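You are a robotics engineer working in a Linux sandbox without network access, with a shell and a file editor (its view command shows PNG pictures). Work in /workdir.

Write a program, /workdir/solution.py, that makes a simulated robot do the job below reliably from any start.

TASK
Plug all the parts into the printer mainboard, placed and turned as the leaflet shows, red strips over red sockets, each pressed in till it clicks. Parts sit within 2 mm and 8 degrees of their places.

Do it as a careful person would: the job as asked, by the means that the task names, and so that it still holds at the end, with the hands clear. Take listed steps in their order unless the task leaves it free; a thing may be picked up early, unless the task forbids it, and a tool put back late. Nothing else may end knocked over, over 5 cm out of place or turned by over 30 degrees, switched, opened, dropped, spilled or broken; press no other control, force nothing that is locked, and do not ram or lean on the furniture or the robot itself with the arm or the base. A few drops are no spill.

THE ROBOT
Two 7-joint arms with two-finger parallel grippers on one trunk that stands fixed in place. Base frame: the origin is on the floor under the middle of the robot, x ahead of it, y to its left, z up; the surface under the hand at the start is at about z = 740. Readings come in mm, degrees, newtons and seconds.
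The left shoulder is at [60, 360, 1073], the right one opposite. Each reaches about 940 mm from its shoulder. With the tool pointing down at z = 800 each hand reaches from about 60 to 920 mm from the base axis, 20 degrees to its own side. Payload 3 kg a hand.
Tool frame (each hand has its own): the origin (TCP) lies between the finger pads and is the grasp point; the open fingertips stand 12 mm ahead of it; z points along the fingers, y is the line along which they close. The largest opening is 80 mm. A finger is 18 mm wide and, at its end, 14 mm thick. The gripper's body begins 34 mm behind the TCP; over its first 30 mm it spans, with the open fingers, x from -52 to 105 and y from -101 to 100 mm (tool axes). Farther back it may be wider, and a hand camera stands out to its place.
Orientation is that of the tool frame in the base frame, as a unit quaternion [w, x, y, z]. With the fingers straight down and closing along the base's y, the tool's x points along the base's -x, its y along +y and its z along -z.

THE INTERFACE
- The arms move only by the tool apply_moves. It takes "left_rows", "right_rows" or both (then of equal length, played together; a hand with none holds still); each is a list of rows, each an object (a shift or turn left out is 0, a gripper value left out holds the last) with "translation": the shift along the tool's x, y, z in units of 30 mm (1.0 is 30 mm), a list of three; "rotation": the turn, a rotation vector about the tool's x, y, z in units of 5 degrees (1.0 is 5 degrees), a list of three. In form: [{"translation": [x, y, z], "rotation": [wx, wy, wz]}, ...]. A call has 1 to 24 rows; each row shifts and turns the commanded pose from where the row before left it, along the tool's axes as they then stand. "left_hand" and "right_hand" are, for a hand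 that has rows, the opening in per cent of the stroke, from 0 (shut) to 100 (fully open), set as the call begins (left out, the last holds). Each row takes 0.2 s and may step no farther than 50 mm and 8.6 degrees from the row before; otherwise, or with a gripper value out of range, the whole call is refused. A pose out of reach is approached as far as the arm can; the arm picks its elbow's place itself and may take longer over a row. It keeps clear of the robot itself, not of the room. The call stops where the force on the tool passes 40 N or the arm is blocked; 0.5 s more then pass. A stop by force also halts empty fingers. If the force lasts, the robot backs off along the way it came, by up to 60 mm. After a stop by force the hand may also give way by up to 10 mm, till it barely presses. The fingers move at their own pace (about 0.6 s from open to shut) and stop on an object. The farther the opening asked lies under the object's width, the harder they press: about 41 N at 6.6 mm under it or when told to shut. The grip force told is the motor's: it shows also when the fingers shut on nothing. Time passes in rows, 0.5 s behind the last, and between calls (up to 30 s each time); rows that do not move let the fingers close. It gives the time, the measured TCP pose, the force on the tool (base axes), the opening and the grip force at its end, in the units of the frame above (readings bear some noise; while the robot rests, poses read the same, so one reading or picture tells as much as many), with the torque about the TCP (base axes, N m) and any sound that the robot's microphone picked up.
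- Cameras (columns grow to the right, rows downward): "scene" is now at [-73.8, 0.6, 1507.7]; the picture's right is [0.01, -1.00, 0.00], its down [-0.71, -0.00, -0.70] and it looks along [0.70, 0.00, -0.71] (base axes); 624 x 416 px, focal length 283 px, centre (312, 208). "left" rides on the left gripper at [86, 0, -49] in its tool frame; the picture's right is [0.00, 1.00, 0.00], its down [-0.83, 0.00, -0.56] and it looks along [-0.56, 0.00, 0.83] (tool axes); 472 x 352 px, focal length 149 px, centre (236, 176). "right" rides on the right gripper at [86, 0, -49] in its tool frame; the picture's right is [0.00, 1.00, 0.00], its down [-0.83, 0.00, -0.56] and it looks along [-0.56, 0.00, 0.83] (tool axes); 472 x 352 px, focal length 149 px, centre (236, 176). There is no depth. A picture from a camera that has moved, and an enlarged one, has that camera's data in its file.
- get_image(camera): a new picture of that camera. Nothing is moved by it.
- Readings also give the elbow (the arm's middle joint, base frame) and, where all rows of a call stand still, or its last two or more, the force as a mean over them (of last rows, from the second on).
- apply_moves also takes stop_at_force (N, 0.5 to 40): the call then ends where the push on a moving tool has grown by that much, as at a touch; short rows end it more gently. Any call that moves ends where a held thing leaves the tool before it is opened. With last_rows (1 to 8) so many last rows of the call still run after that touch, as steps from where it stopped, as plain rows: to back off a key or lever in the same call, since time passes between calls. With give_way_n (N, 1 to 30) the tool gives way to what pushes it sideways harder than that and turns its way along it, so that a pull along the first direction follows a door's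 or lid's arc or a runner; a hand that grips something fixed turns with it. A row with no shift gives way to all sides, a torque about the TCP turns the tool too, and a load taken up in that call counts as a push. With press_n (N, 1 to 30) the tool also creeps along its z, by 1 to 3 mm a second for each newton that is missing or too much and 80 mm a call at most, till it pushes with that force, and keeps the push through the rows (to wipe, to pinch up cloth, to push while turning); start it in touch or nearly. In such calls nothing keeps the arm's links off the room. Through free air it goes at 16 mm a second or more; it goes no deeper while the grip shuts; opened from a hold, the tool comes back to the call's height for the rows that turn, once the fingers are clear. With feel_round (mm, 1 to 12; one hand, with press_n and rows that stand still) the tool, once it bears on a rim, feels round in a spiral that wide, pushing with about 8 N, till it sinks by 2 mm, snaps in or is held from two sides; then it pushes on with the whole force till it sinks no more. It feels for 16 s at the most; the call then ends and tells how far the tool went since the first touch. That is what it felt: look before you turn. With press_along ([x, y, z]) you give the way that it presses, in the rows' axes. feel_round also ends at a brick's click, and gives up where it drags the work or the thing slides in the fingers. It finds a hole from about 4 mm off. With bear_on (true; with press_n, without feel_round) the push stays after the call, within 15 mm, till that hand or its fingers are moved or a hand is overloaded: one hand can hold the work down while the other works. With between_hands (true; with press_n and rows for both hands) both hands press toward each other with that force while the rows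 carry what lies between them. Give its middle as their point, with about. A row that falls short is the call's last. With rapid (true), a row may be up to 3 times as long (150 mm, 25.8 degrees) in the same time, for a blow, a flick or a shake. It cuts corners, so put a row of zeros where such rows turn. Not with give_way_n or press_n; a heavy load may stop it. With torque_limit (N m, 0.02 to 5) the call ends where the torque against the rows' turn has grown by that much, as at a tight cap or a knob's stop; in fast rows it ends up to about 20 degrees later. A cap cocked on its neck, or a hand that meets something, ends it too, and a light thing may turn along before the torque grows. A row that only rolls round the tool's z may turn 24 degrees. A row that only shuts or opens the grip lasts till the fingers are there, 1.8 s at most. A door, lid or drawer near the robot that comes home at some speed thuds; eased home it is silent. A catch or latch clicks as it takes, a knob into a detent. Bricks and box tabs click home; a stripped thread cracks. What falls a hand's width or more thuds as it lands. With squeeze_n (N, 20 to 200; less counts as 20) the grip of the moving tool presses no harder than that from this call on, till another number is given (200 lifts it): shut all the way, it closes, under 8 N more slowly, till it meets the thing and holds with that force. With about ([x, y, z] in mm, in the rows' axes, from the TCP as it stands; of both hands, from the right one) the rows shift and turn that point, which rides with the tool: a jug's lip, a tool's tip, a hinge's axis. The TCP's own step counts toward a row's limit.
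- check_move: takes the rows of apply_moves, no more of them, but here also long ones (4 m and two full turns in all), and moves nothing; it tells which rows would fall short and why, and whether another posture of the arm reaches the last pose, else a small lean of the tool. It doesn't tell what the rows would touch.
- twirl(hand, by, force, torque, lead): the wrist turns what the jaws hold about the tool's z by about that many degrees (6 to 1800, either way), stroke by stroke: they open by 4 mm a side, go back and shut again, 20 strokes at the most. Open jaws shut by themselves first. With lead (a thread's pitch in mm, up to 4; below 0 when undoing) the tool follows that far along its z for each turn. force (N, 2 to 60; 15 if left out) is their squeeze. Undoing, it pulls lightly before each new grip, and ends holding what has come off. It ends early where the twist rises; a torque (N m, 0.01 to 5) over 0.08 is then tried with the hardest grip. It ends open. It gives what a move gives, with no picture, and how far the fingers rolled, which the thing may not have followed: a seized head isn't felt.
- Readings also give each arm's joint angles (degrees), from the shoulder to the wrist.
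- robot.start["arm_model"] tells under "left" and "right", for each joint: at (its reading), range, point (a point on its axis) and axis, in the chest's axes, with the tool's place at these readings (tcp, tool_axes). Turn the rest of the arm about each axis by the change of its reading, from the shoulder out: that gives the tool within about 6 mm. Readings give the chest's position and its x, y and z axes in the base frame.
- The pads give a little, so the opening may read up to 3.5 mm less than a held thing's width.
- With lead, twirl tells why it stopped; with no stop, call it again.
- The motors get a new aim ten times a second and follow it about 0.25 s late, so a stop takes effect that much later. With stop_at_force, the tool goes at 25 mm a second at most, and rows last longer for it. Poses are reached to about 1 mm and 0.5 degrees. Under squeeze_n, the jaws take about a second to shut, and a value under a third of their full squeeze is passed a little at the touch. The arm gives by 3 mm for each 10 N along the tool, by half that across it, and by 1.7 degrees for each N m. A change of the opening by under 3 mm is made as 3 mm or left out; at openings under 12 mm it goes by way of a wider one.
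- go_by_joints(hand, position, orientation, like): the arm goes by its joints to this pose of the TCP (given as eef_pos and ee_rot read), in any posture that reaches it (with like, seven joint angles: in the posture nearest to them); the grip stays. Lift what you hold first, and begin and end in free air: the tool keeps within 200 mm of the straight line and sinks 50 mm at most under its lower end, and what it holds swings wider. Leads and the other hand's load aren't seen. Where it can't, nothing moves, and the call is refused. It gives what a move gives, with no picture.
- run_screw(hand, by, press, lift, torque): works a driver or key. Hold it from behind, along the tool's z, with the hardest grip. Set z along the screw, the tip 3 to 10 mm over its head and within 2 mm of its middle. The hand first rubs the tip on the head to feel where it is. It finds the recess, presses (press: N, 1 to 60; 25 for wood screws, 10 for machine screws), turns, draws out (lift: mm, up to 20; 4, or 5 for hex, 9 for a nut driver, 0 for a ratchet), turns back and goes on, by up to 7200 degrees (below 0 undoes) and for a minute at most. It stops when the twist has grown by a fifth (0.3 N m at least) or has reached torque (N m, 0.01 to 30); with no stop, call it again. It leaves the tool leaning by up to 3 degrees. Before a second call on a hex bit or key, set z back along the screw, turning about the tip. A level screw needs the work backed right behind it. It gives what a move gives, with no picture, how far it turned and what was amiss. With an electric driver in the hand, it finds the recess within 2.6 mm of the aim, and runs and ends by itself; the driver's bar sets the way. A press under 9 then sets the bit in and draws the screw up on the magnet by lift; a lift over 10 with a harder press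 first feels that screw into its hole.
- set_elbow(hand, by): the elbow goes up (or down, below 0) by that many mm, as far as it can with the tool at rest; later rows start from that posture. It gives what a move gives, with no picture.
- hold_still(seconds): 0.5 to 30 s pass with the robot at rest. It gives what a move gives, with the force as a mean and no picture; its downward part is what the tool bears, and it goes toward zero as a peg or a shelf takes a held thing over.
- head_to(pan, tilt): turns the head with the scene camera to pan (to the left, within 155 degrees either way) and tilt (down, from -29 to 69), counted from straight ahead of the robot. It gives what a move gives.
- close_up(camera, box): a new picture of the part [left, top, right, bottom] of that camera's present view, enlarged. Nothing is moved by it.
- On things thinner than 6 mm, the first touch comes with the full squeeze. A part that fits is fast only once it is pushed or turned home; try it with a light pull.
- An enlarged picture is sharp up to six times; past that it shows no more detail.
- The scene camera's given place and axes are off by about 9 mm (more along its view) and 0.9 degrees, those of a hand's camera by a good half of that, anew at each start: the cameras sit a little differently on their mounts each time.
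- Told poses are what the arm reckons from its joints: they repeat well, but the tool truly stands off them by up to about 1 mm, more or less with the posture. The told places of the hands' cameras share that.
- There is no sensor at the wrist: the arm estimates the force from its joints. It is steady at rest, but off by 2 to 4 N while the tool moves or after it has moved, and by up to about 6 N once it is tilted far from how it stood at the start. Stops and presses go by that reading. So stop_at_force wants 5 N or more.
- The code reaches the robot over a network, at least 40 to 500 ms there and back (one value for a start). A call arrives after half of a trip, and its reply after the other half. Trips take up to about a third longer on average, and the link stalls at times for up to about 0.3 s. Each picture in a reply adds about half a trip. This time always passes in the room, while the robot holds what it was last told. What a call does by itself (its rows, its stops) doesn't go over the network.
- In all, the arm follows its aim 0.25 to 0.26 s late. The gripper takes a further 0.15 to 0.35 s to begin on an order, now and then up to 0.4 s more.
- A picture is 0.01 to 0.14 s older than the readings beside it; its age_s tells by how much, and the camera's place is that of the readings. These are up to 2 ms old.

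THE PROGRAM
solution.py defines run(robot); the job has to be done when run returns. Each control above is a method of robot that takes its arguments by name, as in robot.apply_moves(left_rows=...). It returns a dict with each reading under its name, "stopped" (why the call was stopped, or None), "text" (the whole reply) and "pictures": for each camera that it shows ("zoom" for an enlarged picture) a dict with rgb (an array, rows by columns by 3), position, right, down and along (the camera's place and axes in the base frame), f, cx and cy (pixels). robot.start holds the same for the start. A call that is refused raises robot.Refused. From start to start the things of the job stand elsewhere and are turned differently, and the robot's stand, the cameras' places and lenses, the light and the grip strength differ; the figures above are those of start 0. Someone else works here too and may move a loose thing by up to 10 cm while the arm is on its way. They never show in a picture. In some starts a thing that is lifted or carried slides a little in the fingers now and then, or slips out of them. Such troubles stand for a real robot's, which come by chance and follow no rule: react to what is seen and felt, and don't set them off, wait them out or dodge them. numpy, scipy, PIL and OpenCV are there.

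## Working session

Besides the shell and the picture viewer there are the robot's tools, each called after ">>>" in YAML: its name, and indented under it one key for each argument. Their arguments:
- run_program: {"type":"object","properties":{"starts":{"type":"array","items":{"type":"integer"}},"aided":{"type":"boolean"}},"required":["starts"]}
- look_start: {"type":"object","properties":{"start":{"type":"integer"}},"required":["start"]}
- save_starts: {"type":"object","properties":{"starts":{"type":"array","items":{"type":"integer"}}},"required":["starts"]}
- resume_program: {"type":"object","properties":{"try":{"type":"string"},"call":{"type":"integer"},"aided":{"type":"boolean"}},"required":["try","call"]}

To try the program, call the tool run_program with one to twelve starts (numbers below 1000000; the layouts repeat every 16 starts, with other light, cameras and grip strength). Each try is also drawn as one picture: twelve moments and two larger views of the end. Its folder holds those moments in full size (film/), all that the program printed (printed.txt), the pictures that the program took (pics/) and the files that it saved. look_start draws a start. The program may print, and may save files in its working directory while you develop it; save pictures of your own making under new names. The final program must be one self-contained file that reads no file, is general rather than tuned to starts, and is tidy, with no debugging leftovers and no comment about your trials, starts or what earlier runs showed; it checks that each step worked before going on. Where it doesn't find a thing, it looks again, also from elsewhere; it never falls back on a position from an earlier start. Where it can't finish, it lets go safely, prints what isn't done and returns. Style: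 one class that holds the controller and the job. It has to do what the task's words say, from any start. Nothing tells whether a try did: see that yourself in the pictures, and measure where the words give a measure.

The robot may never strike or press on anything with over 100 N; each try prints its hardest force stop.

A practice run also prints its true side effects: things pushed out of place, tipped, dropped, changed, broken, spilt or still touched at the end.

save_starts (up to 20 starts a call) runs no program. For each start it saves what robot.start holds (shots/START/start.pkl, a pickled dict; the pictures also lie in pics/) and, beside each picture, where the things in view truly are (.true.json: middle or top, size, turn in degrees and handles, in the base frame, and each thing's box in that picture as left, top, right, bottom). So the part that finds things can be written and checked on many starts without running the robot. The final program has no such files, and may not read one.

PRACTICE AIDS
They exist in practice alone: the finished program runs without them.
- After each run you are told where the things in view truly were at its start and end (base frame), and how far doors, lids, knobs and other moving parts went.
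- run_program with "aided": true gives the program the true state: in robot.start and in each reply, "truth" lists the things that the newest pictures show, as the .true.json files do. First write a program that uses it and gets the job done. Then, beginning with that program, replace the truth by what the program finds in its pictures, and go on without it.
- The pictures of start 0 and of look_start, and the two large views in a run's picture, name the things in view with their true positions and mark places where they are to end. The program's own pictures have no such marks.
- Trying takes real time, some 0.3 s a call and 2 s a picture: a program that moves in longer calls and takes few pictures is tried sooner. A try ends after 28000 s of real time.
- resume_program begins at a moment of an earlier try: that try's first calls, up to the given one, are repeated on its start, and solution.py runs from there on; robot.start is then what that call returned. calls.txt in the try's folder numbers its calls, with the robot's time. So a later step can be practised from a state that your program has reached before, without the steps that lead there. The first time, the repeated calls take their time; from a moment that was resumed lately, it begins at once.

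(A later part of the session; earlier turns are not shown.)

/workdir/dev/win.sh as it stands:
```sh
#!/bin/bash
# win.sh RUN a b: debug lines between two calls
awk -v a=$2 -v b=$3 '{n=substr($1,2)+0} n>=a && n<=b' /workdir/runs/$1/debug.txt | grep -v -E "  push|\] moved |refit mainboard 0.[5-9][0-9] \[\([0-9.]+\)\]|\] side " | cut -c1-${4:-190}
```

View /tmp/m.png

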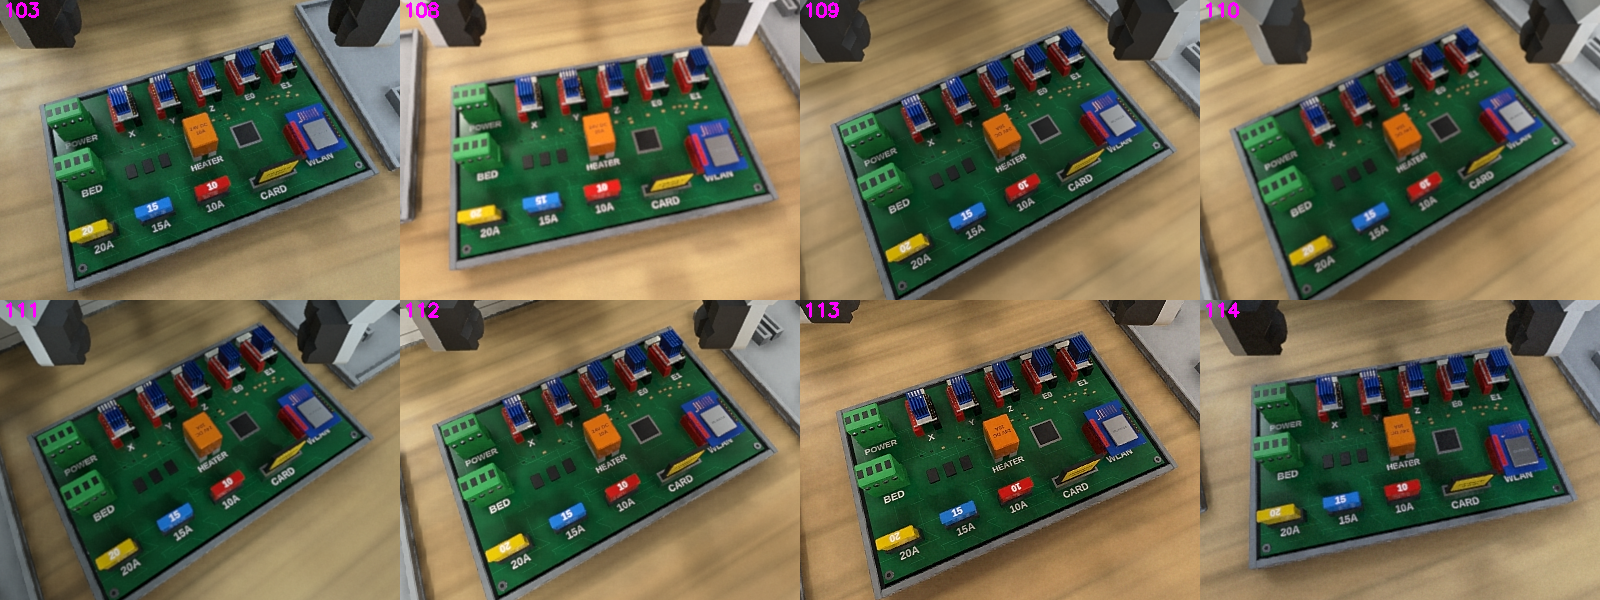

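```bash
cd /workdir && wc -l dev/*.py && bash dev/win.sh 025_start108 1000 1075 | head -120
```

```text
   130 dev/a_geom.py
   181 dev/b_models.py
    57 dev/base.py
    25 dev/brief.py
    14 dev/build.py
   185 dev/c_match.py
   323 dev/d_search.py
   267 dev/e_plan.py
     9 dev/edit.py
    14 dev/elb.py
    10 dev/ends.py
    14 dev/evalplan.py
    45 dev/evalrec.py
    15 dev/exp_elbow.py
     8 dev/exp_empty.py
    20 dev/exp_side.py
   956 dev/f_job.py
    41 dev/fitboard.py
    40 dev/fitboard2.py
    47 dev/fitfinger.py
    13 dev/fitleaf.py
    65 dev/fitparts.py
    31 dev/fitrest.py
    41 dev/fittray.py
     8 dev/joints.py
    15 dev/mkexp.py
    11 dev/mont.py
    19 dev/offline.py
     4 dev/order.py
    10 dev/pics.py
    18 dev/replay.py
    22 dev/resume.py
     4 dev/shots.py
    14 dev/showrec.py
    15 dev/showtext.py
    10 dev/sits.py
    12 dev/t_black.py
    15 dev/t_card.py
    16 dev/t_far.py
    21 dev/t_held.py
    18 dev/t_place.py
    16 dev/t_plan.py
    24 dev/t_rec.py
     8 dev/t_sw.py
    15 dev/t_term.py
    14 dev/t_wedge.py
    16 dev/textset.py
    86 dev/tools.py
    15 dev/way.py
    46 dev/z_debug.py
  3023 total
[1004 1330] REPLY snap 
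[1004 1330] pushed True -0.07 [-1.9 -3.8 15.3]
[1005 1331] ERROR red fuse [ 0.14  0.69 -0.06] (0, 0)
[1010 1335] SITS red fuse None 0.48 53.24 93.04 47.42 [ 0.17 -0.55  0.43] [ 0.65 -0.17 -0.3 ]
[1010 1335] SEATED red fuse []
[1010 1335] PICK memory card [635.27 327.55 759.6 ] left 16.00 12.00 [ 0.  0. 17.] [ 0.  0. -1.] [-0. -0. -1.]
[1013 1342] again memory card 0.65 51.34 [-0.94  0.07  0.01] [-0.06 -0.06 -0.29]
[1020 1352] approached [ 0.64 -0.33  0.7 ]
[1021 1352] again memory card 0.64 37.34 [-0.01 -0.03  0.04] [ 0.03  0.05 -0.34]
[1023 1354] gripped 1.30 2.14 39.40 [ 0.8 -1.   1.3]
[1026 1357] PLUG memory card left 12 0 20
[1033 1364] in hand 2 memory card 0.77 1.30 [ 0.13  0.02 -0.19] [ 0.23 -0.02 -0.44] along -0.21
[1033 1364] SETBACK advance Run the memory card is held another way round than it seemed
[1036 1370] PLUG memory card left 12 0 2.58
[1038 1373] refit mainboard 0.63 [(0.63), (0.13), (0.12), (0.62), (0.55), (0.56), (0.28), (0.63)]
[1038 1373] refit mainboard 0.64 [(0.27), (0.31), (0.64), (0.32), (0.26)]
[1043 1386] short [('right', ((40.49295149162478), (5.8987215087639395)), [53.0, 8.8, -11.7, 140.6, 9.7, 11.4, -5.8])]
[1045 1388] short [('right', ((40.49295149162478), (5.872950958840527)), [53.0, 8.8, -11.7, 140.6, 9.7, 11.4, -5.8])]
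[1047 1390] short [('right', ((40.49295149162478), (5.872950958840527)), [53.0, 8.8, -11.7, 140.6, 9.7, 11.4, -5.8])]
[1050 1390] in hand 2 memory card 0.48 1.30 [ 0.74  0.16 -0.28] [-0.22 -0.41 -0.83] along -0.76
[1050 1390] SETBACK advance Run the memory card is held another way round than it seemed
[1053 1398] PLUG memory card left 12 0 20
[1055 1402] refit mainboard 0.71 [(0.71), (0.13), (0.12), (0.69), (0.59), (0.64), (0.58), (0.7)]
[1055 1402] refit mainboard 0.72 [(0.22), (0.23), (0.72), (0.25), (0.24)]
[1060 1414] short [('right', ((5.271403643268061), (1.0171695654160586)), [55.0, 11.9, -10.6, 137.4, 9.0, 10.3, -6.8])]
[1062 1416] short [('right', ((4.679536206976999), (0.5745404848123571)), [54.6, 11.7, -10.2, 137.3, 9.3, 10.5, -7.7])]
[1064 1418] short [('right', ((4.679536206976999), (0.5745404848123571)), [54.6, 11.7, -10.2, 137.3, 9.3, 10.5, -7.7])]
[1067 1418] in hand 2 memory card 0.76 1.30 [-0.77  0.14  0.63] [ 0.04  0.28 -0.39] along 0.99
[1071 1421] in hand 2 memory card 0.61 1.30 [ 0.4   0.03 -0.17] [ 0.4   0.06 -0.39] along -0.43
[1071 1421] SETBACK advance Run the memory card is held another way round than it seemed
[1075 1430] place [0]
[1075 1430] PUT DOWN memory card [405.    50.   768.05] [ 0. -0. -1.]
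```

```bash
cd /workdir && cat dev/f_job.py | head -700
```

```text
from e_plan import *
# ---------------------------------------------------------------- the robot and its job

AIM_OFFSETS = ((0, 0), (0, 0), (1, 0), (-1, 0), (0, 1), (0, -1))
EMPTY = 0.6  # shut fingers that read less than this hold nothing
LIGHT_PUSH, FIRM_PUSH, FULL_PUSH = 14.0, 27.0, 35.0


class Assembly:
    """Finds the board and the parts, and plugs them in with both arms.

    A step that goes wrong raises RuntimeError; the job then backs off, looks at the table anew and goes on.
    """

    def __init__(self, robot):
        self.robot = robot
        self.now = robot.start
        self.aim = {hand: self.tool(hand) for hand in HANDS}
        self.mount = {hand: MOUNT for hand in HANDS}
        self.held = {hand: None for hand in HANDS}
        self.calibrated, self.caught = set(), set()
        scene = robot.start["pictures"]["scene"]
        self.table = table_edges(make_view(scene, told_camera(scene)))
        self.fixtures, self.fixtures_known = {}, False
        self.loose, self.hints = [], []
        self.seated, self.doubted = {}, set()
        self.failed_poses, self.failed_places = [], []
        self.presses = [0] * len(STEPS)
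        self.setbacks, self.clear = 0, True
        self.clicked = False

    # ------------------------------------------------------------ what is known

    def tool(self, hand):
        w, x, y, z = self.now[f"{hand}_ee_rot"]
        return pose(self.now[f"{hand}_eef_pos"], Rotation.from_quat([x, y, z, w]).as_matrix())

    def opening(self, hand):
        return self.now[f"{hand}_grip_width"]

    def force(self, hand):
        return np.array(self.now[f"{hand}_wrist_force"])

    def load(self, hand):
        """How far something held may stand out beyond the fingertips."""
        return 20.0 if self.held[hand] else 0.0

    def seat(self, step, way=0):
        return self.fixtures[BOARD.name].pose @ shift(*STEPS[step][1]) @ turn(z=way)

    def open_steps(self, kind):
        return [step for step, (own, _) in enumerate(STEPS) if own is kind and step not in self.seated]

    def wanted(self):
        """The kinds of part of which not all are found."""
        known = self.loose + [held for held in self.held.values() if held]
        return [kind for kind in KINDS if sum(part.kind is kind for part in known) < len(self.open_steps(kind))]

    def expect(self, kind, point):
        """Notes where to look first for a part that is out of sight."""
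        self.hints += [(kind, colour, point) for colour in kind.colours[::-1]]

    def over(self, name, points, margin=0.0):
        """Whether any of the points lies over this fixture."""
        local = apply(inverse(self.fixtures[name].pose), np.atleast_2d(points))
        return bool(np.all(np.abs(local[:, :2]) < self.fixtures[name].kind.half + margin, 1).any())

    def over_table(self, T):
        """Whether the gripper at this pose keeps within the table's sides, beyond which the furniture may stand."""
        across = apply(T, BODY_CLOUD)[:, 1]
        return self.table.right - 35 < across.min() and across.max() < self.table.left + 35

    def things(self):
        plugged = [Record(kind=STEPS[step][0], pose=self.seat(step, way)) for step, way in self.seated.items()]
        return list(self.fixtures.values()) + self.loose + plugged

    def carried(self):
        return [Record(kind=held.kind, pose=self.tool(hand) @ held.pose) for hand, held in self.held.items() if held]

    def obstacles(self, near=None, but=None):
        """Points on all that stands on the table: dense ones round a place, sparse ones elsewhere."""
        points = np.vstack([NOWHERE] + [
            apply(thing.pose, thing.kind.cloud[::1 if thing.kind.name in self.fixtures else 3])
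            for thing in self.things() if thing is not but])
        sparse = (np.arange(len(points)) % 23 == 0) | ((points[:, 2] > TABLE + 50) & (np.arange(len(points)) % 3 == 0))
        if near is None:
            return points[sparse & (points[:, 2] > TABLE + 8)]
        distance = norm((points - near)[:, :2])
        return points[(points[:, 2] > TABLE + 3) & ((distance < 42) | (sparse & (distance < 220)))]

    # ------------------------------------------------------------ moving

    def play(self, paths, openings=None, **options):
        """Leads the hands through their poses, one to a row; tells whether that ran to its end."""
        count = max(map(len, paths.values()))
        for first in range(0, count, 24):
            arguments = {f"{hand}_hand": float(np.clip(width / 0.8, 0, 100)) for hand, width in (openings or {}).items()}
            for hand, path in paths.items():
                rows = arguments[f"{hand}_rows"] = []
                for k in range(first, min(first + 24, count)):
                    goal = path[min(k, len(path) - 1)]
                    step, self.aim[hand] = inverse(self.aim[hand]) @ goal, goal
                    rows.append({"translation": list(step[:3, 3] / 30), "rotation": list(rotvec(step) / 5)})
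            self.now = self.robot.apply_moves(**arguments, **options)
            self.listen()
            debug_reply(self.now)
            if self.now["stopped"]:
                self.aim.update({hand: self.tool(hand) for hand in paths})
                return False
        return True

    def listen(self):
        """Notes a part that clicks home; when one pops out, all those near a hand are in doubt."""
        heard = self.now.get("heard") or ""
        self.clicked |= "snap" in heard or "click" in heard
        if "pop" in heard:
            self.clicked = False
            self.doubted |= {step for step in self.seated for hand in HANDS
                             if norm((self.seat(step) - self.tool(hand))[:2, 3]) < 55}

    def move(self, hand, goal, step=45.0, **options):
        return self.play({hand: line(self.aim[hand], goal, step) + [goal]}, **options)

    def hone(self, hand, goal, tolerance=0.3):
        """In free air, corrects the tool's pose till it reads the goal."""
        for enough in (tolerance, tolerance, tolerance, 0.7, 1.0, 1.5, 2.0):
            self.aim[hand] = self.tool(hand)
            if close(self.tool(hand), goal, enough, 2 * enough):
                return
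            self.move(hand, goal, 10.0)
        self.caught.add(hand)
        raise RuntimeError("an arm can't reach its goal")

    def grip(self, hand, width):
        """Opens or shuts the fingers, and waits till they stand."""
        self.play({hand: [self.aim[hand]]}, {hand: width})
        for _ in range(4):
            before = self.opening(hand)
            self.play({hand: [self.aim[hand]]})
            if abs(self.opening(hand) - before) < 0.4:
                break

    def route(self, hand, goal):
        """A way to the goal over and past all things, on which the wrist turns the way that it can."""
        start, points, boxes = self.aim[hand], self.obstacles(), gripper_boxes(0, 80, self.load(hand))
        roll = posture(hand, goal)[0] - posture(hand, start)[0]
        options = []
        for height, back in ((0, 0), (90, 0), (120, 0), (120, 50), (150, 100), (200, 170)):
            up, over = (shift(x=-back, z=max(TABLE + height - T[2, 3], 0)) @ T for T in (start, goal))
            room = min(headroom(T, boxes, points, 8, CEILING - 8) for T in [up] + line(up, over, 20.0, roll))
            options.append((room, up, over))
            if room > 5:
                break
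        _, up, over = max(options, key=lambda option: option[0])
        rise, sink = (line(A, B) if apart(A, B)[0] > 0.1 else [] for A, B in ((start, up), (over, goal)))
        return rise + line(up, over, roll=roll) + sink + [goal]

    def raise_elbow(self, hand):
        """Takes an elbow that has swung to the side back up, where the arm has most room."""
        flange = apply(self.tool(hand), (0, 0, -207)) - shoulder(hand)
        outward = SIDE[hand] * unit(np.cross([0, 0, 1], flange))
        if not -60 < (self.now[f"{hand}_elbow"] - shoulder(hand)) @ outward < 110:
            self.now = self.robot.set_elbow(hand=hand, by=400)
            debug("elbow", hand, (self.now[f"{hand}_elbow"] - shoulder(hand)) @ outward, self.now["stopped"])

    def travel(self, opening=None, tolerance=4.0, **goals):
        """Takes hands through free air to their goals; empty ones take on the opening."""
        for _ in range(3):
            self.aim.update({hand: self.tool(hand) for hand in goals})
            openings = {hand: opening for hand in goals if opening and not self.held[hand]}
            if not self.play({hand: self.route(hand, goal) for hand, goal in goals.items()}, openings):
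                raise RuntimeError(f"a move was stopped: {self.now['stopped']}")
            if any(apart(self.tool(hand), goal)[0] > 4 for hand, goal in goals.items()):
                self.play({hand: [goal] * 2 for hand, goal in goals.items()})
            for hand in goals:
                self.raise_elbow(hand)
            goals = {hand: goal for hand, goal in goals.items() if not close(self.tool(hand), goal, 4, 2)}
            if not goals:
                return
            debug("short", [(hand, apart(self.tool(hand), goal), self.now[f"{hand}_joint angles"]) for hand, goal in goals.items()])
        self.aim.update({hand: self.tool(hand) for hand in goals})
        short = {hand for hand, goal in goals.items() if not close(self.tool(hand), goal, tolerance, tolerance / 2)}
        if short:
            self.caught |= short
            raise RuntimeError("an arm can't reach its goal")

    def unwind(self, hand):
        """Takes an arm that is caught at the ends of its joints up, and back to the posture that it began with."""
        self.aim[hand] = self.tool(hand)
        self.move(hand, shift(z=max(TABLE + 260 - self.aim[hand][2, 3], 0)) @ self.aim[hand])
        goal = shift(-40 + 40 * self.variation(), 0, 110) @ parking(hand)
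        x, y, z, w = map(float, Rotation.from_matrix(goal[:3, :3]).as_quat())
        self.now = self.robot.go_by_joints(hand=hand, position=goal[:3, 3].tolist(), orientation=[w, x, y, z],
                                           like=list(self.robot.start[f"{hand}_joint angles"]))
        self.aim[hand] = self.tool(hand)
        debug("UNWOUND", hand, self.now[f"{hand}_joint angles"], self.now["stopped"])

    def park(self, hand):
        """Takes an empty hand out to its own side."""
        if apart(self.aim[hand], parking(hand))[0] > 20 and not self.held[hand]:
            self.travel(tolerance=80.0, **{hand: parking(hand)})

    def park_both(self):
        for hand in sorted(HANDS, key=lambda hand: -SIDE[hand] * self.tool(hand)[1, 3]):
            self.park(hand)

    def bring(self, hand, goal, opening=80.0):
        """Takes one hand to the goal, with the other one out of its way."""
        self.park(OTHER[hand])
        self.travel(opening, **{hand: goal})

    def approach(self, hand, goal):
        """The last of the way to a goal, slowly and by feel; gives how far short of it the hand ends."""
        before, last = goal @ shift(z=-20), goal @ shift(z=-4)
        if self.move(hand, before, 5.0, stop_at_force=8):
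            self.hone(hand, before)
            self.play({hand: line(self.aim[hand], last, 4.0) + line(last, goal, 1.3) + [goal]}, stop_at_force=7)
        debug("approached", (inverse(goal) @ self.tool(hand))[:3, 3])
        return apart(self.tool(hand), goal)[0]

    def withdraw(self, hand):
        """Draws a hand back along its fingers till it is above all things."""
        clear = self.aim[hand] @ shift(z=-12)
        goal = hovering(self.aim[hand], self.load(hand))
        if not self.play({hand: line(self.aim[hand], clear, 6.0) + line(clear, goal, 20.0) + [goal]}):
            raise RuntimeError(f"a move was stopped: {self.now['stopped']}")

    # ------------------------------------------------------------ looking

    def look(self, hand, point=None, size=60.0):
        """A picture of a hand's camera, enlarged to show that many mm round the point."""
        left, top, right, bottom = 0, 0, 472, 352
        if point is not None:
            x, y, depth = apply(inverse(self.tool(hand) @ self.mount[hand]), point)
            focal = self.robot.start["pictures"][hand]["f"]
            half = np.array([236, 176]) * np.clip(focal * size / max(depth, 1) / 352, 1 / 6, 1)
            middle = np.clip(np.array([236, 176]) + focal * np.array([x, y]) / max(depth, 1), half, [472, 352] - half)
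            (left, top), (right, bottom) = middle - half, middle + half
        picture = self.robot.close_up(camera=hand, box=[float(v) for v in (left, top, right, bottom)])["pictures"]["zoom"]
        tool = pose(self.tool(hand)[:3, 3], (told_camera(picture) @ inverse(MOUNT))[:3, :3])
        view = make_view(picture, tool @ self.mount[hand], self.fixtures[BOARD.name].pose if self.fixtures_known else None)
        view.tool, view.fingers = tool, (make_shape(finger_solids(self.opening(hand))), tool)
        return view

    def covers(self, views, near, but=None):
        """The shapes that may hide something near a point in these views."""
        reach = {thing.kind.name: 170 for thing in self.fixtures.values()}
        return [(thing.kind.shape, thing.pose) for thing in self.things() if thing is not but
                and norm(thing.pose[:3, 3] - near) < reach.get(thing.kind.name, 50)] + [views[-1].fingers]

    def viewpoint(self, hand, point, distance, slant, yaw):
        """A free pose, as near as may be to the one asked, from which the camera looks at the point."""
        points, boxes, options = self.obstacles(), gripper_boxes(0, 80, self.load(hand)), []
        azimuth = heading(point - shoulder(hand))
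        for farther, flatter, turned in itertools.product((1, 1.2, 1.45, 1.8), (0, 12, 24, 36), (0, -20, 20, -40, 40)):
            T = turn(z=azimuth + yaw + turned) @ turn(y=34 - slant - flatter) @ DOWN
            camera = T @ self.mount[hand]
            T[:3, 3] = point - distance * farther * camera[:3, 2] - camera[:3, 3]
            options.append((60 * (farther - 1) + flatter + 0.4 * abs(turned), T))
        for _, T in sorted(options, key=lambda option: option[0]):
            if slack(hand, T) > 3 and self.over_table(T) and headroom(T, boxes, points, 12, CEILING - 10) > 10:
                return T
        return pose((*(shoulder(hand) + 480 * unit((point - shoulder(hand)) * [1, 1, 0]))[:2], TABLE + 300)) @ turn(z=azimuth) @ DOWN

    def look_from(self, hand, point, distance, slant, yaw, size):
        self.bring(hand, self.viewpoint(hand, point, distance, slant, yaw))
        return self.look(hand, point, size)

    def variation(self):
        """A number from -1 to 1 that changes with each setback, so that a second look is from elsewhere."""
        return np.sin(2.2 * self.setbacks)

    def calibrate_on_fingers(self, hand):
        """Finds where the camera sits on the hand, from the picture of the hand's own fingers."""
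        view = self.look(hand, self.tool(hand)[:3, 3], 125.0)
        shape, tool = view.fingers
< truncated lines 277-452 >
...    if not earlier:
            guesses.append(climb(part.kind.shape, part.pose, views, [2, 2, 0.5, 0, 0, 2], 0.4)[0])
            guesses += [shift(x, y) @ part.pose for x, y in ((2, 0), (-2, 0), (0, 2), (0, -2))]
        prior = (part.pose, [2, 2, 2, 1, 1, 1] if self.carried() else [3, 3, 0.3, 0.5, 0.5, 2])
        found = best_of(rate(part.kind, T, views, (3, 2, 2, 1, 1), others, prior) for T in guesses)
        debug("again", part.kind.name, found.share, found.colours, (found.pose - part.pose)[:3, 3], rotvec(found.pose @ inverse(part.pose)))
        shot("again", part.kind.shape, found.pose, views[-1:], others)
        if found.share < (0.24 if earlier else 0.34) or not close(found.pose, part.pose, 7, 12):
            raise RuntimeError(f"the {part.kind.name} isn't where it was")
        part.pose = found.pose if found.share > 0.34 else part.pose
        return views[-1]

    def look_at_held(self, hand):
        held = self.held[hand]
        if self.opening(hand) < EMPTY:
            raise RuntimeError(f"the {held.kind.name} has left the {hand} hand")
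        return self.look(hand, apply(self.tool(hand) @ held.pose, held.kind.middle), 50.0)

    def fit_in_hand(self, hand, views, guesses=None):
        """Fits the held part anew in its own hand's picture, and maybe in one from the side.

        A single picture tells little along its line of sight, so that is left alone unless the part has slid.
        A thin part shows its own hand no more than an edge.
        """
        if len(views) == 1 and self.opening(hand) < 6:
            return
        held, inward = self.held[hand], inverse(views[0].tool)
        others = self.covers(views[:1], views[0].tool[:3, 3])
        found = fit_held(held.kind, guesses or [held.pose],
                         [Record(**{**vars(view), "camera": inward @ view.camera}) for view in views],
                         [(shape, inward @ T) for shape, T in others])
        sight_line = unit(middle_of(held) - self.mount[hand][:3, 3])
        moved = middle_of(found) - middle_of(held)
        debug("in hand", len(views), held.kind.name, found.share, self.opening(hand), moved, rotvec(found.pose @ inverse(held.pose)), "along", moved @ sight_line)
        shot("in hand", held.kind.shape, views[0].tool @ found.pose, views, others)
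        held.sure = found.share > 0.36
        if held.sure:
            slid = norm(np.cross(moved, sight_line)) > 1.3 or apart(found.pose, held.pose)[1] > 5
            held.pose = found.pose if slid or views[1:] else shift(*-(moved @ sight_line) * sight_line) @ found.pose
            seen = rate(held.kind, views[0].tool @ found.pose, views, (2, 1, 1), others)
            better = better_way(seen, views, others, 1.3)
            if better is not seen:
                held.pose = inward @ better.pose
                raise RuntimeError(f"the {held.kind.name} is held another way round than it seemed")

    def look_in_hand(self, hand, guesses=None):
        self.fit_in_hand(hand, [self.look_at_held(hand)], guesses)

    # ------------------------------------------------------------ planning

    def best_seat(self, hand, kind, grip):
        """Which open step a hand with this grip does best, which way round, and with how much slack."""
        spare, step, way = max((min(reach(hand, self.seat(step, way) @ grip), 20), -step, way)
                               for step in self.open_steps(kind) for way in kind.ways)
        return Record(spare=spare, step=-step, way=way)

    def can_plug(self, hand, seat):
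        """Whether the part sits so in the hand that the hand has room to put it well into its socket."""
        held = self.held[hand]
        T = self.seat(seat.step, seat.way) @ shift(z=0.45 * held.kind.pins) @ inverse(held.pose)
        boxes = gripper_boxes(self.opening(hand) + 1, self.opening(hand) + 5)
        return seat.spare > 0 and T[2, 2] < -0.85 and headroom(T, boxes, self.obstacles(T[:3, 3]), 0.3) > 0.3

    def grasps(self, part, grips, points, give=0.9):
        """The grasps, each with its hand, that the arms reach and the surroundings allow; the best first."""
        found = []
        for grip in grips:
            T = part.pose @ grip
            hands = [hand for hand in HANDS if T[2, 2] < -0.6 and reach(hand, T) > -10]
            grasp = make_grasp(part, grip, points, give) if hands and self.over_table(hovering(T)) else None
            for hand in hands if grasp else ():
                T = part.pose @ grasp.tool
                spare = reach(hand, T)
                failures = sum(close(T, U, 10, 20) for U in self.failed_poses)
                merit = (grasp.merit + min(spare, 15) / 10 + 8 * (-T[2, 2] - 1) + min(SIDE[hand] * T[1, 3], 0) / 150
                         - 3 * failures)
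                if spare > 0:
                    found.append(Record(**{**vars(grasp), "hand": hand, "part": part, "merit": merit, "interim": False}))
        return sorted(found, key=lambda grasp: -grasp.merit)

    def best_taking(self, giver, kind, held, width):
        """The best top grip for the other hand to take a part that is held so, and to plug it in; if any."""
        options, point = [], np.array([max(self.table.near + 230, 470), 0, TABLE + 105])
        for top in top_grips(kind):
            spare = self.best_seat(OTHER[giver], kind, top).spare
            grasp = taking_grasp(kind, held, width, top) if spare > 0 else None
            if grasp and grasp.merit > 6:
                place, room = handover_pose(giver, held, top, point, self.failed_poses)
                if room > 0:
                    options.append(Record(top=top, place=place, merit=grasp.merit - 11.5 + min(spare, room, 15) / 10))
        return max(options, key=lambda option: option.merit, default=None)

    def way_to_plug(self, part, points):
        """The best grasp from which a part gets into the board, with that hand or passed to the other; if any."""
        kind, best = part.kind, None
        for grasp in self.grasps(part, top_grips(kind), points):
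            spare = self.best_seat(grasp.hand, kind, grasp.tool).spare
            grasp.merit += 3 + min(spare, 15) / 10
            if spare > 0 and (best is None or grasp.merit > best.merit):
                best = grasp
        for grasp in self.grasps(part, side_grips(kind), points):
            if best and grasp.merit <= best.merit:
                break
            taking = self.best_taking(grasp.hand, kind, inverse(grasp.tool), grasp.width)
            if taking and (best is None or grasp.merit + taking.merit > best.merit):
                best, grasp.merit = grasp, grasp.merit + taking.merit
        return best

    def best_grasp(self, part):
        """The grasp that gets a part into the board, or else one that gets it to a better place; if any."""
        points = self.obstacles(middle_of(part), part)
        direct = self.way_to_plug(part, points)
        if direct and direct.merit > 5:
            return direct
        moving = self.grasps(part, square_grips(part), points)[:1]
        if not moving or moving[0].merit < 6:
            moving += self.grasps(part, skew_grips(part), points, 3.0)[:1]
        for grasp in moving:
            grasp.merit, grasp.interim = min(grasp.merit, 9) - 5, True
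        return max(moving + [direct] * bool(direct), key=lambda grasp: grasp.merit, default=None)

    def best_sweep(self, part):
        """The best push that gets a part out of a tight spot, if any."""
        options = [Record(**vars(push), hand=hand, part=part)
                   for push in sweeps(part, self.obstacles(middle_of(part), part)) for hand in HANDS
                   if min(reach(hand, push.start), reach(hand, push.end)) > 3 and push.end[0, 3] > self.table.near + 60
                   and self.over_table(push.start) and self.over_table(push.end)
                   and not any(close(push.start, T, 10, 40) for T in self.failed_poses)]
        return max(options, key=lambda push: push.merit, default=None)

    def places(self, hand, lying):
        """Free spots, the best first, each with the ways in which the hand can set its part down there, lying so."""
        held, points = self.held[hand], self.obstacles()
        boxes = gripper_boxes(self.opening(hand), self.opening(hand) + 8)
        spots = [np.array([max(self.table.near + 150, 400) + x, y, TABLE]) for x in (0, 40, 80) for y in range(-300, 301, 50)]
        spots.sort(key=lambda spot: 0.1 * abs(spot[1] - 60 * SIDE[hand]) - min(norm((points - spot)[:, :2]).min(), 100))
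        for spot in spots:
            near = self.obstacles(spot)
            for yaw in range(0, 360, 30):
                part = Record(kind=held.kind, pose=shift(*spot) @ turn(z=yaw) @ lying)
                T = part.pose @ inverse(held.pose)
                raised = shift(z=max(0.5 - headroom(T, boxes, NOWHERE, 0), 0) * -T[2, 2])
                if (raised[2, 3] < 8 and reach(hand, T) > 5 and headroom(raised @ T, boxes, near, 8) > 0
                        and not any(close(T, U, 120, 25) for U in self.failed_places)):
                    yield Record(tool=raised @ T, part=part, near=near)

    def best_place(self, hand):
        """The tool's pose that sets the held part down on a free spot, turned so that it is easy to go on from there.

        A part that can't be laid on one of its faces is stood on the table as it hangs.
        """
        held, options = self.held[hand], []
        downness = [-(rest @ inverse(held.pose))[2, 2] for rest in held.kind.rests]
        for k in np.argsort(downness)[::-1]:
            if downness[k] < 0.55 or any(merit > 6 for merit, _ in options):
                break
            for count, place in enumerate(itertools.islice(self.places(hand, held.kind.rests[k]), 36)):
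                if count % 12 == 0 and any(merit > 6 for merit, _ in options):
                    break
                onward = self.way_to_plug(place.part, place.near)
                comfort = min(reach(hand, place.tool), 25) / 25
                options.append(((onward.merit if onward else -5) + downness[k] + comfort - 2, place.tool))
        hanging = shift(z=-apply(DOWN @ held.pose, held.kind.cloud)[:, 2].min()) @ DOWN @ held.pose
        options = options or [(0, place.tool) for place in itertools.islice(self.places(hand, hanging), 1)]
        debug("place", [round(m, 1) for m, _ in options])
        if not options:
            raise RuntimeError(f"there is no place to set the {held.kind.name} down")
        return max(options, key=lambda option: option[0])[1]

    def standing_in(self, part):
        """The open step in whose socket a loose part stands the right way round, unless pressing hasn't helped."""
        for step, way in itertools.product(self.open_steps(part.kind), part.kind.ways):
            T = inverse(self.seat(step, way)) @ part.pose
            if (norm(T[:2, 3]) < 2.5 and -2.5 < T[2, 3] < part.kind.pins - 0.7 and norm(rotvec(T)) < 10
                    and self.presses[step] < 3):
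                return Record(step=step, way=way)
        return None

    # ------------------------------------------------------------ handling

    def take(self, hand, part, grasp):
        """Goes in from the hand's place over a part and shuts the fingers on it; gives it as it is then held."""
        view = self.look_again(hand, part)
        if self.approach(hand, part.pose @ grasp.tool @ shift(z=1.2 * grasp.thin)) > 3:
            raise RuntimeError(f"the fingers didn't get down to the {part.kind.name}")
        self.look_again(hand, part, [view])
        self.grip(hand, 0)
        debug("gripped", self.opening(hand), grasp.width, self.now[f"{hand}_grasp_force"], self.force(hand))
        if not EMPTY < self.opening(hand) < grasp.width + 2:
            self.grip(hand, grasp.opening)
            raise RuntimeError(f"the fingers missed the {part.kind.name}")
        guesses = gripped(part.kind, inverse(self.tool(hand)) @ part.pose)
        return Record(kind=part.kind, pose=guesses[0], guesses=guesses, tries=0, sure=True)

    def pick(self, grasp):
        hand, part = grasp.hand, grasp.part
        debug("PICK", part.kind.name, middle_of(part), hand, grasp.merit, grasp.opening, grasp.tool[:3, 3], grasp.tool[:3, 2], (part.pose @ grasp.tool)[:3, 2])
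        self.failed_poses.append(part.pose @ grasp.tool)
        self.bring(hand, hovering(part.pose @ grasp.tool), grasp.opening)
        self.loose = [other for other in self.loose if other is not part]
        self.expect(part.kind, middle_of(part))
        held = self.held[hand] = self.take(hand, part, grasp)
        self.move(hand, shift(z=6) @ self.aim[hand], 3.0)
        self.withdraw(hand)
        self.look_in_hand(hand, held.guesses)
        self.hints = []
        if not grasp.interim:
            self.failed_poses.pop()

    def sweep(self, push):
        """Pushes a part along what it lies on."""
        hand, part = push.hand, push.part
        debug("SWEEP", part.kind.name, middle_of(part), hand, push.merit, push.opening, (push.end - push.start)[:3, 3], push.start[:3, 2])
        self.failed_poses.append(push.start)
        self.bring(hand, hovering(push.start), push.opening)
        self.loose = [other for other in self.loose if other is not part]
        self.expect(part.kind, middle_of(part))
        before = middle_of(part)
        self.look_again(hand, part)
        start, end = (shift(*middle_of(part) - before) @ T for T in (push.start, push.end))
        if self.approach(hand, start) < 2:
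            self.move(hand, end, 4.0, stop_at_force=9)
            self.expect(part.kind, middle_of(part) + (self.tool(hand) - start)[:3, 3])
            self.move(hand, shift(*3 * unit((start - end)[:3, 3])) @ self.aim[hand], 3.0)
        self.withdraw(hand)

    def put_down(self, hand):
        held, place = self.held[hand], self.best_place(hand)
        debug("PUT DOWN", held.kind.name, place[:3, 3], place[:3, 2])
        self.failed_places.append(place)
        self.bring(hand, hovering(place, self.load(hand)))
        if self.approach(hand, place) > 12:
            raise RuntimeError(f"something is in the way of setting the {held.kind.name} down")
        self.expect(held.kind, apply(self.tool(hand) @ held.pose, held.kind.middle))
        self.held[hand], self.failed_places = None, []
        self.grip(hand, max(self.opening(hand) + 8, 12))
        self.withdraw(hand)

    def pass_on(self, giver, taking):
        """The other hand takes the part by its top."""
        taker, held = OTHER[giver], self.held[giver]
        debug("PASS", held.kind.name, giver, taking.merit, taking.place[:3, 2])
        self.failed_poses.append(taking.place)
        self.bring(giver, taking.place)
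        self.look_in_hand(giver)
        grasp = taking_grasp(held.kind, held.pose, self.opening(giver) + 1, taking.top)
        part = Record(kind=held.kind, pose=self.tool(giver) @ held.pose)
        if not held.sure or not grasp or grasp.merit < 5.8 or slack(taker, part.pose @ grasp.tool) < 0:
            return
```

```bash
cd /workdir && sed -n 274,455p dev/f_job.py
```

```text
        """Finds where the camera sits on the hand, from the picture of the hand's own fingers."""
        view = self.look(hand, self.tool(hand)[:3, 3], 125.0)
        shape, tool = view.fingers
        steps = np.arange(-18, 19, 3.0)
        poses = np.array([tool @ shift(*step) for step in itertools.product(steps, steps, steps)])
        scores = colour_scores(shape, poses, [view], 1.0)
        fits = []
        while len(fits) < (6 if any(found.share > 0.44 for found in fits) else 24):
            T = poses[np.argmax(scores)]
            scores[norm(poses[:, :3, 3] - T[:3, 3]) < 5] = -np.inf
            fits.append(fit(shape, T, [view], (5, 5, 3, 3, 2, 2, 1, 1), prior=(T, [30, 30, 30, 0.3, 0.1, 0.3])))
        found = max(fits, key=lambda found: found.share)
        debug("fingers", hand, found.share, (inverse(tool) @ found.pose)[:3, 3], rotvec(inverse(tool) @ found.pose))
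        if found.share < 0.35:
            raise RuntimeError(f"the {hand} camera doesn't make out its fingers")
        self.mount[hand] = inverse(found.pose) @ view.camera

    def calibrate_on_board(self, hand):
        """Turns the camera's mount about the fingers till the board is seen level."""
        board = self.fixtures[BOARD.name]
        tool = self.locate(board, hand, play=5.0).tool
        level = turn(*tool[:3, :3].T @ np.degrees(np.cross(board.pose[:3, 2], [0, 0, 1])))
        self.mount[hand] = level @ self.mount[hand]
        board.pose = tool @ level @ inverse(tool) @ board.pose
        self.calibrated.add(hand)
        debug("levelled", hand, board.pose[:3, 3], rotvec(board.pose), rotvec(level))

    def refit(self, thing, views, reach=0, play=0.7):
        """Fits a fixture anew, looking for it within the reach; tells which share of its edges is found."""
        def best_fit(starts):
            fits = []
            for thing.pose in starts:
                others = [(other.kind.shape, other.pose) for other in self.things() + self.carried()
                          if other.kind.name not in self.fixtures and norm((other.pose - thing.pose)[:2, 3]) < 120]
                scales = (4, 4, 3, 2, 2, 1, 1) if reach else (3, 2, 2, 1, 1)
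                fits.append(fit_standing(thing.kind, thing.pose, views, scales, others + [views[-1].fingers], play))
            debug("refit", thing.kind.name, max(f.share for f in fits), [round(f.share, 2) for f in fits])
            return max(fits, key=lambda found: found.share)

        before, starts = thing.pose, [thing.pose]
        if reach:
            yaws = heading(before[:, 0]) + np.arange(-20, 21, 10)
            T, *more = search_standing(thing.kind, views[-1:], before[:3, 3], reach, yaws)
            starts += more + [T @ shift(x, y) for x, y in ((0, 0), (4, 0), (-4, 0), (0, 4), (0, -4))]
        found = best_fit(starts)
        if reach and thing.kind is BOARD:
            found = best_fit([found.pose @ shift(x=DRIVER_PITCH * k) for k in range(-2, 3)])
        thing.pose = found.pose if found.share > 0.3 else before
        debug("moved", thing.kind.name, (inverse(before) @ found.pose)[:3, 3], rotvec(inverse(before) @ found.pose))
        return found.share

    def locate(self, thing, hand, play=0.7):
        """Fits a fixture in a picture of its own, from another side if need be; gives that picture."""
        middle, distance, slant = ((0, 60, 100), 340, 42) if thing.kind is LEAFLET else ((0, 0, 0), 200, 24)
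        for flatter, yaw, enough in ((0, 0, 0.45), (-14, 35, 0.4), (12, -35, 0.35)):
            point = apply(thing.pose, middle)
            view = self.look_from(hand, point, distance, slant + flatter, yaw + 20 * self.variation(), 1.25 * distance)
            share = self.refit(thing, [view], 120, play)
            shot(thing.kind.name, thing.kind.shape, thing.pose, [view], [view.fingers])
            if share > enough and norm(apply(thing.pose, middle) - point) < 35:
                return view
        raise RuntimeError(f"the {thing.kind.name} isn't found")

    def find_fixtures(self):
        """Finds the board, the leaflet and the trays: roughly from high up, then each from near by."""
        sideways = 30 + 60 * self.variation()
        if len(self.calibrated) < len(HANDS):
            self.travel(50.0, **{hand: pose((480, 150 * SIDE[hand] + sideways, TABLE + 290)) @ DOWN for hand in HANDS})
            for hand in set(HANDS) - self.calibrated:
                self.calibrate_on_fingers(hand)
        self.travel(80.0, **{hand: pose((540, 150 * SIDE[hand] + sideways, TABLE + 330)) @ turn(y=-12) @ DOWN
                             for hand in HANDS})
        views = [self.look(hand, (680, 30 + 100 * SIDE[hand], TABLE), 640.0) for hand in HANDS]
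        yaws = np.arange(-130, -49, 10)
        board = search_standing(BOARD, views, (650, 30), 400, yaws)[0]
        before, self.fixtures = self.fixtures, {BOARD.name: Record(kind=BOARD, pose=board)}
        for kind, offset in ((LEAFLET, (0, 190)), (FUSE_TRAY, (-240, 0)), (DRIVER_TRAY, (240, 0))):
            T = search_standing(kind, views, apply(board, (*offset, 0)), 180, yaws)[0]
            self.fixtures[kind.name] = Record(kind=kind, pose=T)
        debug("rough", [(t.pose[:2, 3].round(), round(heading(t.pose[:, 0]))) for t in self.fixtures.values()])
        for hand in HANDS[::-1]:
            if hand not in self.calibrated:
                self.calibrate_on_board(hand)
        for thing in self.fixtures.values():
            if thing.kind is not BOARD or before:
                self.locate(thing, "right" if thing.kind is DRIVER_TRAY else "left")
            old = before.get(thing.kind.name, thing)
            if not close(old.pose, thing.pose, 6, 3):
                self.loose = [part for part in self.loose if norm((part.pose - old.pose)[:2, 3]) > 130]
        debug("fixtures", [(t.pose[:3, 3].round(1), round(heading(t.pose[:, 0]), 1)) for t in self.fixtures.values()])
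        self.fixtures_known = True

    def scan(self):
        """Looks at the table from above, piece by piece; gives the patches of colour that may be missing parts."""
        table, spots = self.table, []
        colours = {colour for kind in self.wanted() for colour in kind.colours}
        rows = [table.near + 150, table.near + 380, min(table.near + 590, 880)]
        for y, xs in ((-410, rows), (-140, rows[::-1]), (140, rows), (410, rows[::-1])):
            hand = "left" if y > 0 else "right"
            for x in xs:
                point = np.array([x, y + (table.left + table.right) / 2, TABLE]) + np.array([40, 60, 0]) * self.variation()
                yaw = 40 * self.variation() - heading(point - shoulder(hand))
                view = self.look_from(hand, point, 300, 16, yaw, 340.0)
                spots += [spot for colour in colours for spot in colour_spots(view, colour, self.things())]
        return [spot for spot in spots if spot.point[0] > table.near - 20 and table.right < spot.point[1] < table.left
                and shoulder_distance(spot.point) < 960]

    def identify(self, colour, point, views):
        """The best fit, round the point, of each missing kind of part that has this colour."""
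        others, found = self.covers(views, point), []
        for kind in self.wanted():
            if colour in kind.colours:
                guesses = search(kind, colour, point, views, 8)
                guesses += [thing.pose @ shift(*at) @ turn(z=yaw) for thing in self.fixtures.values() for yaw in (0, 180)
                            for own, at in thing.kind.holders if own is kind and norm(apply(thing.pose, at) - point) < 22]
                if self.over(BOARD.name, point):
                    guesses += search_resting(kind, point, TABLE + BOARD.floor, views)
                found.append(recognise(kind, guesses, views, others))
        return found

    def inspect(self, colour, point):
        """Looks closely at a patch of colour from two sides, and notes which part lies there and how."""
        hand, spots, views = nearer_hand(point), [], []
        for yaw in (-35, 35) if posture(hand, self.aim[hand])[0] + 45 * SIDE[hand] > 0 else (35, -35):
            views.append(self.look_from(hand, point, 135, 34, yaw + 30 * self.variation(), 66.0))
            seen = colour_spots(views[-1], colour, self.things())
            if seen:
                spots.append(max(seen, key=lambda spot: spot.area / (1 + (norm(spot.point - point) / 12) ** 2)))
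                point = crossing(spots)
        found = self.identify(colour, point, views) if spots else []
        debug("inspect", colour, point, [(f.kind.name, round(f.share, 2), round(f.merit)) for f in found])
        part = max(found, key=lambda part: part.merit, default=None)
        if part and part.share > 0.42 and part.merit > 55:
            shot("inspect", part.kind.shape, part.pose, views, self.covers(views, point))
            part.pose = settled(part, self.fixtures.values())
            self.loose = [other for other in self.loose if norm(middle_of(other) - middle_of(part)) > 8] + [part]
            debug("  ->", part.kind.name, middle_of(part), np.degrees(np.arccos(part.pose[2, 2].clip(-1, 1))))

    def find_parts(self):
        """Looks for the missing parts: first where they were last, then all over the table."""
        if self.seated:
            self.locate(self.fixtures[BOARD.name], "left")
        while self.hints:
            kind, colour, point = self.hints.pop()
            if any(kind is missing for missing in self.wanted()):
                self.inspect(colour, point)
        known, spots = list(self.loose), self.scan() if self.wanted() else []

        def explained(spot):
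            return any(norm(np.cross(middle_of(part) - spot.eye, spot.ray)) < 15
                       and (spot.colour in part.kind.colours + ["gold", "black"] or spot.area < 70)
                       for part in self.loose if not any(part is other for other in known))

        def effort(spot):
            hand = nearer_hand(spot.point)
            doubtful = (spot.area < 70) + {
                "gold": 1.5, "green": self.over(BOARD.name, spot.point),
                "black": 1 + any(self.over(name, spot.point, 20) for name in self.fixtures)}.get(spot.colour, 0)
            return (norm(spot.point - self.aim[hand][:3, 3]) + 3000 * doubtful
                    + 600 * (spot.colour == "red") + 1500 * (hand == "right"))

        while True:
            spots = [spot for spot in spots
                     if any(spot.colour in kind.colours for kind in self.wanted()) and not explained(spot)]
            if not spots:
                return
            spot = min(spots, key=effort)
            spots = [other for other in spots if other.colour != spot.colour or norm(other.point - spot.point) > 12]
            self.inspect(spot.colour, spot.point)

    def look_again(self, hand, part, earlier=()):
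        """Fits a part anew from where the hand stands, and gives the picture; it has to be about where it was."""
        middle = middle_of(part)
        views = [*earlier, self.look(hand, middle, 50.0)]
        others = self.covers(views, middle, part) + [
            (make_shape(finger_solids(self.opening(giver))), part.pose @ inverse(held.pose))
            for giver, held in self.held.items() if held]
        guesses = [part.pose]
        if not earlier:
            guesses.append(climb(part.kind.shape, part.pose, views, [2, 2, 0.5, 0, 0, 2], 0.4)[0])
            guesses += [shift(x, y) @ part.pose for x, y in ((2, 0), (-2, 0), (0, 2), (0, -2))]
        prior = (part.pose, [2, 2, 2, 1, 1, 1] if self.carried() else [3, 3, 0.3, 0.5, 0.5, 2])
```

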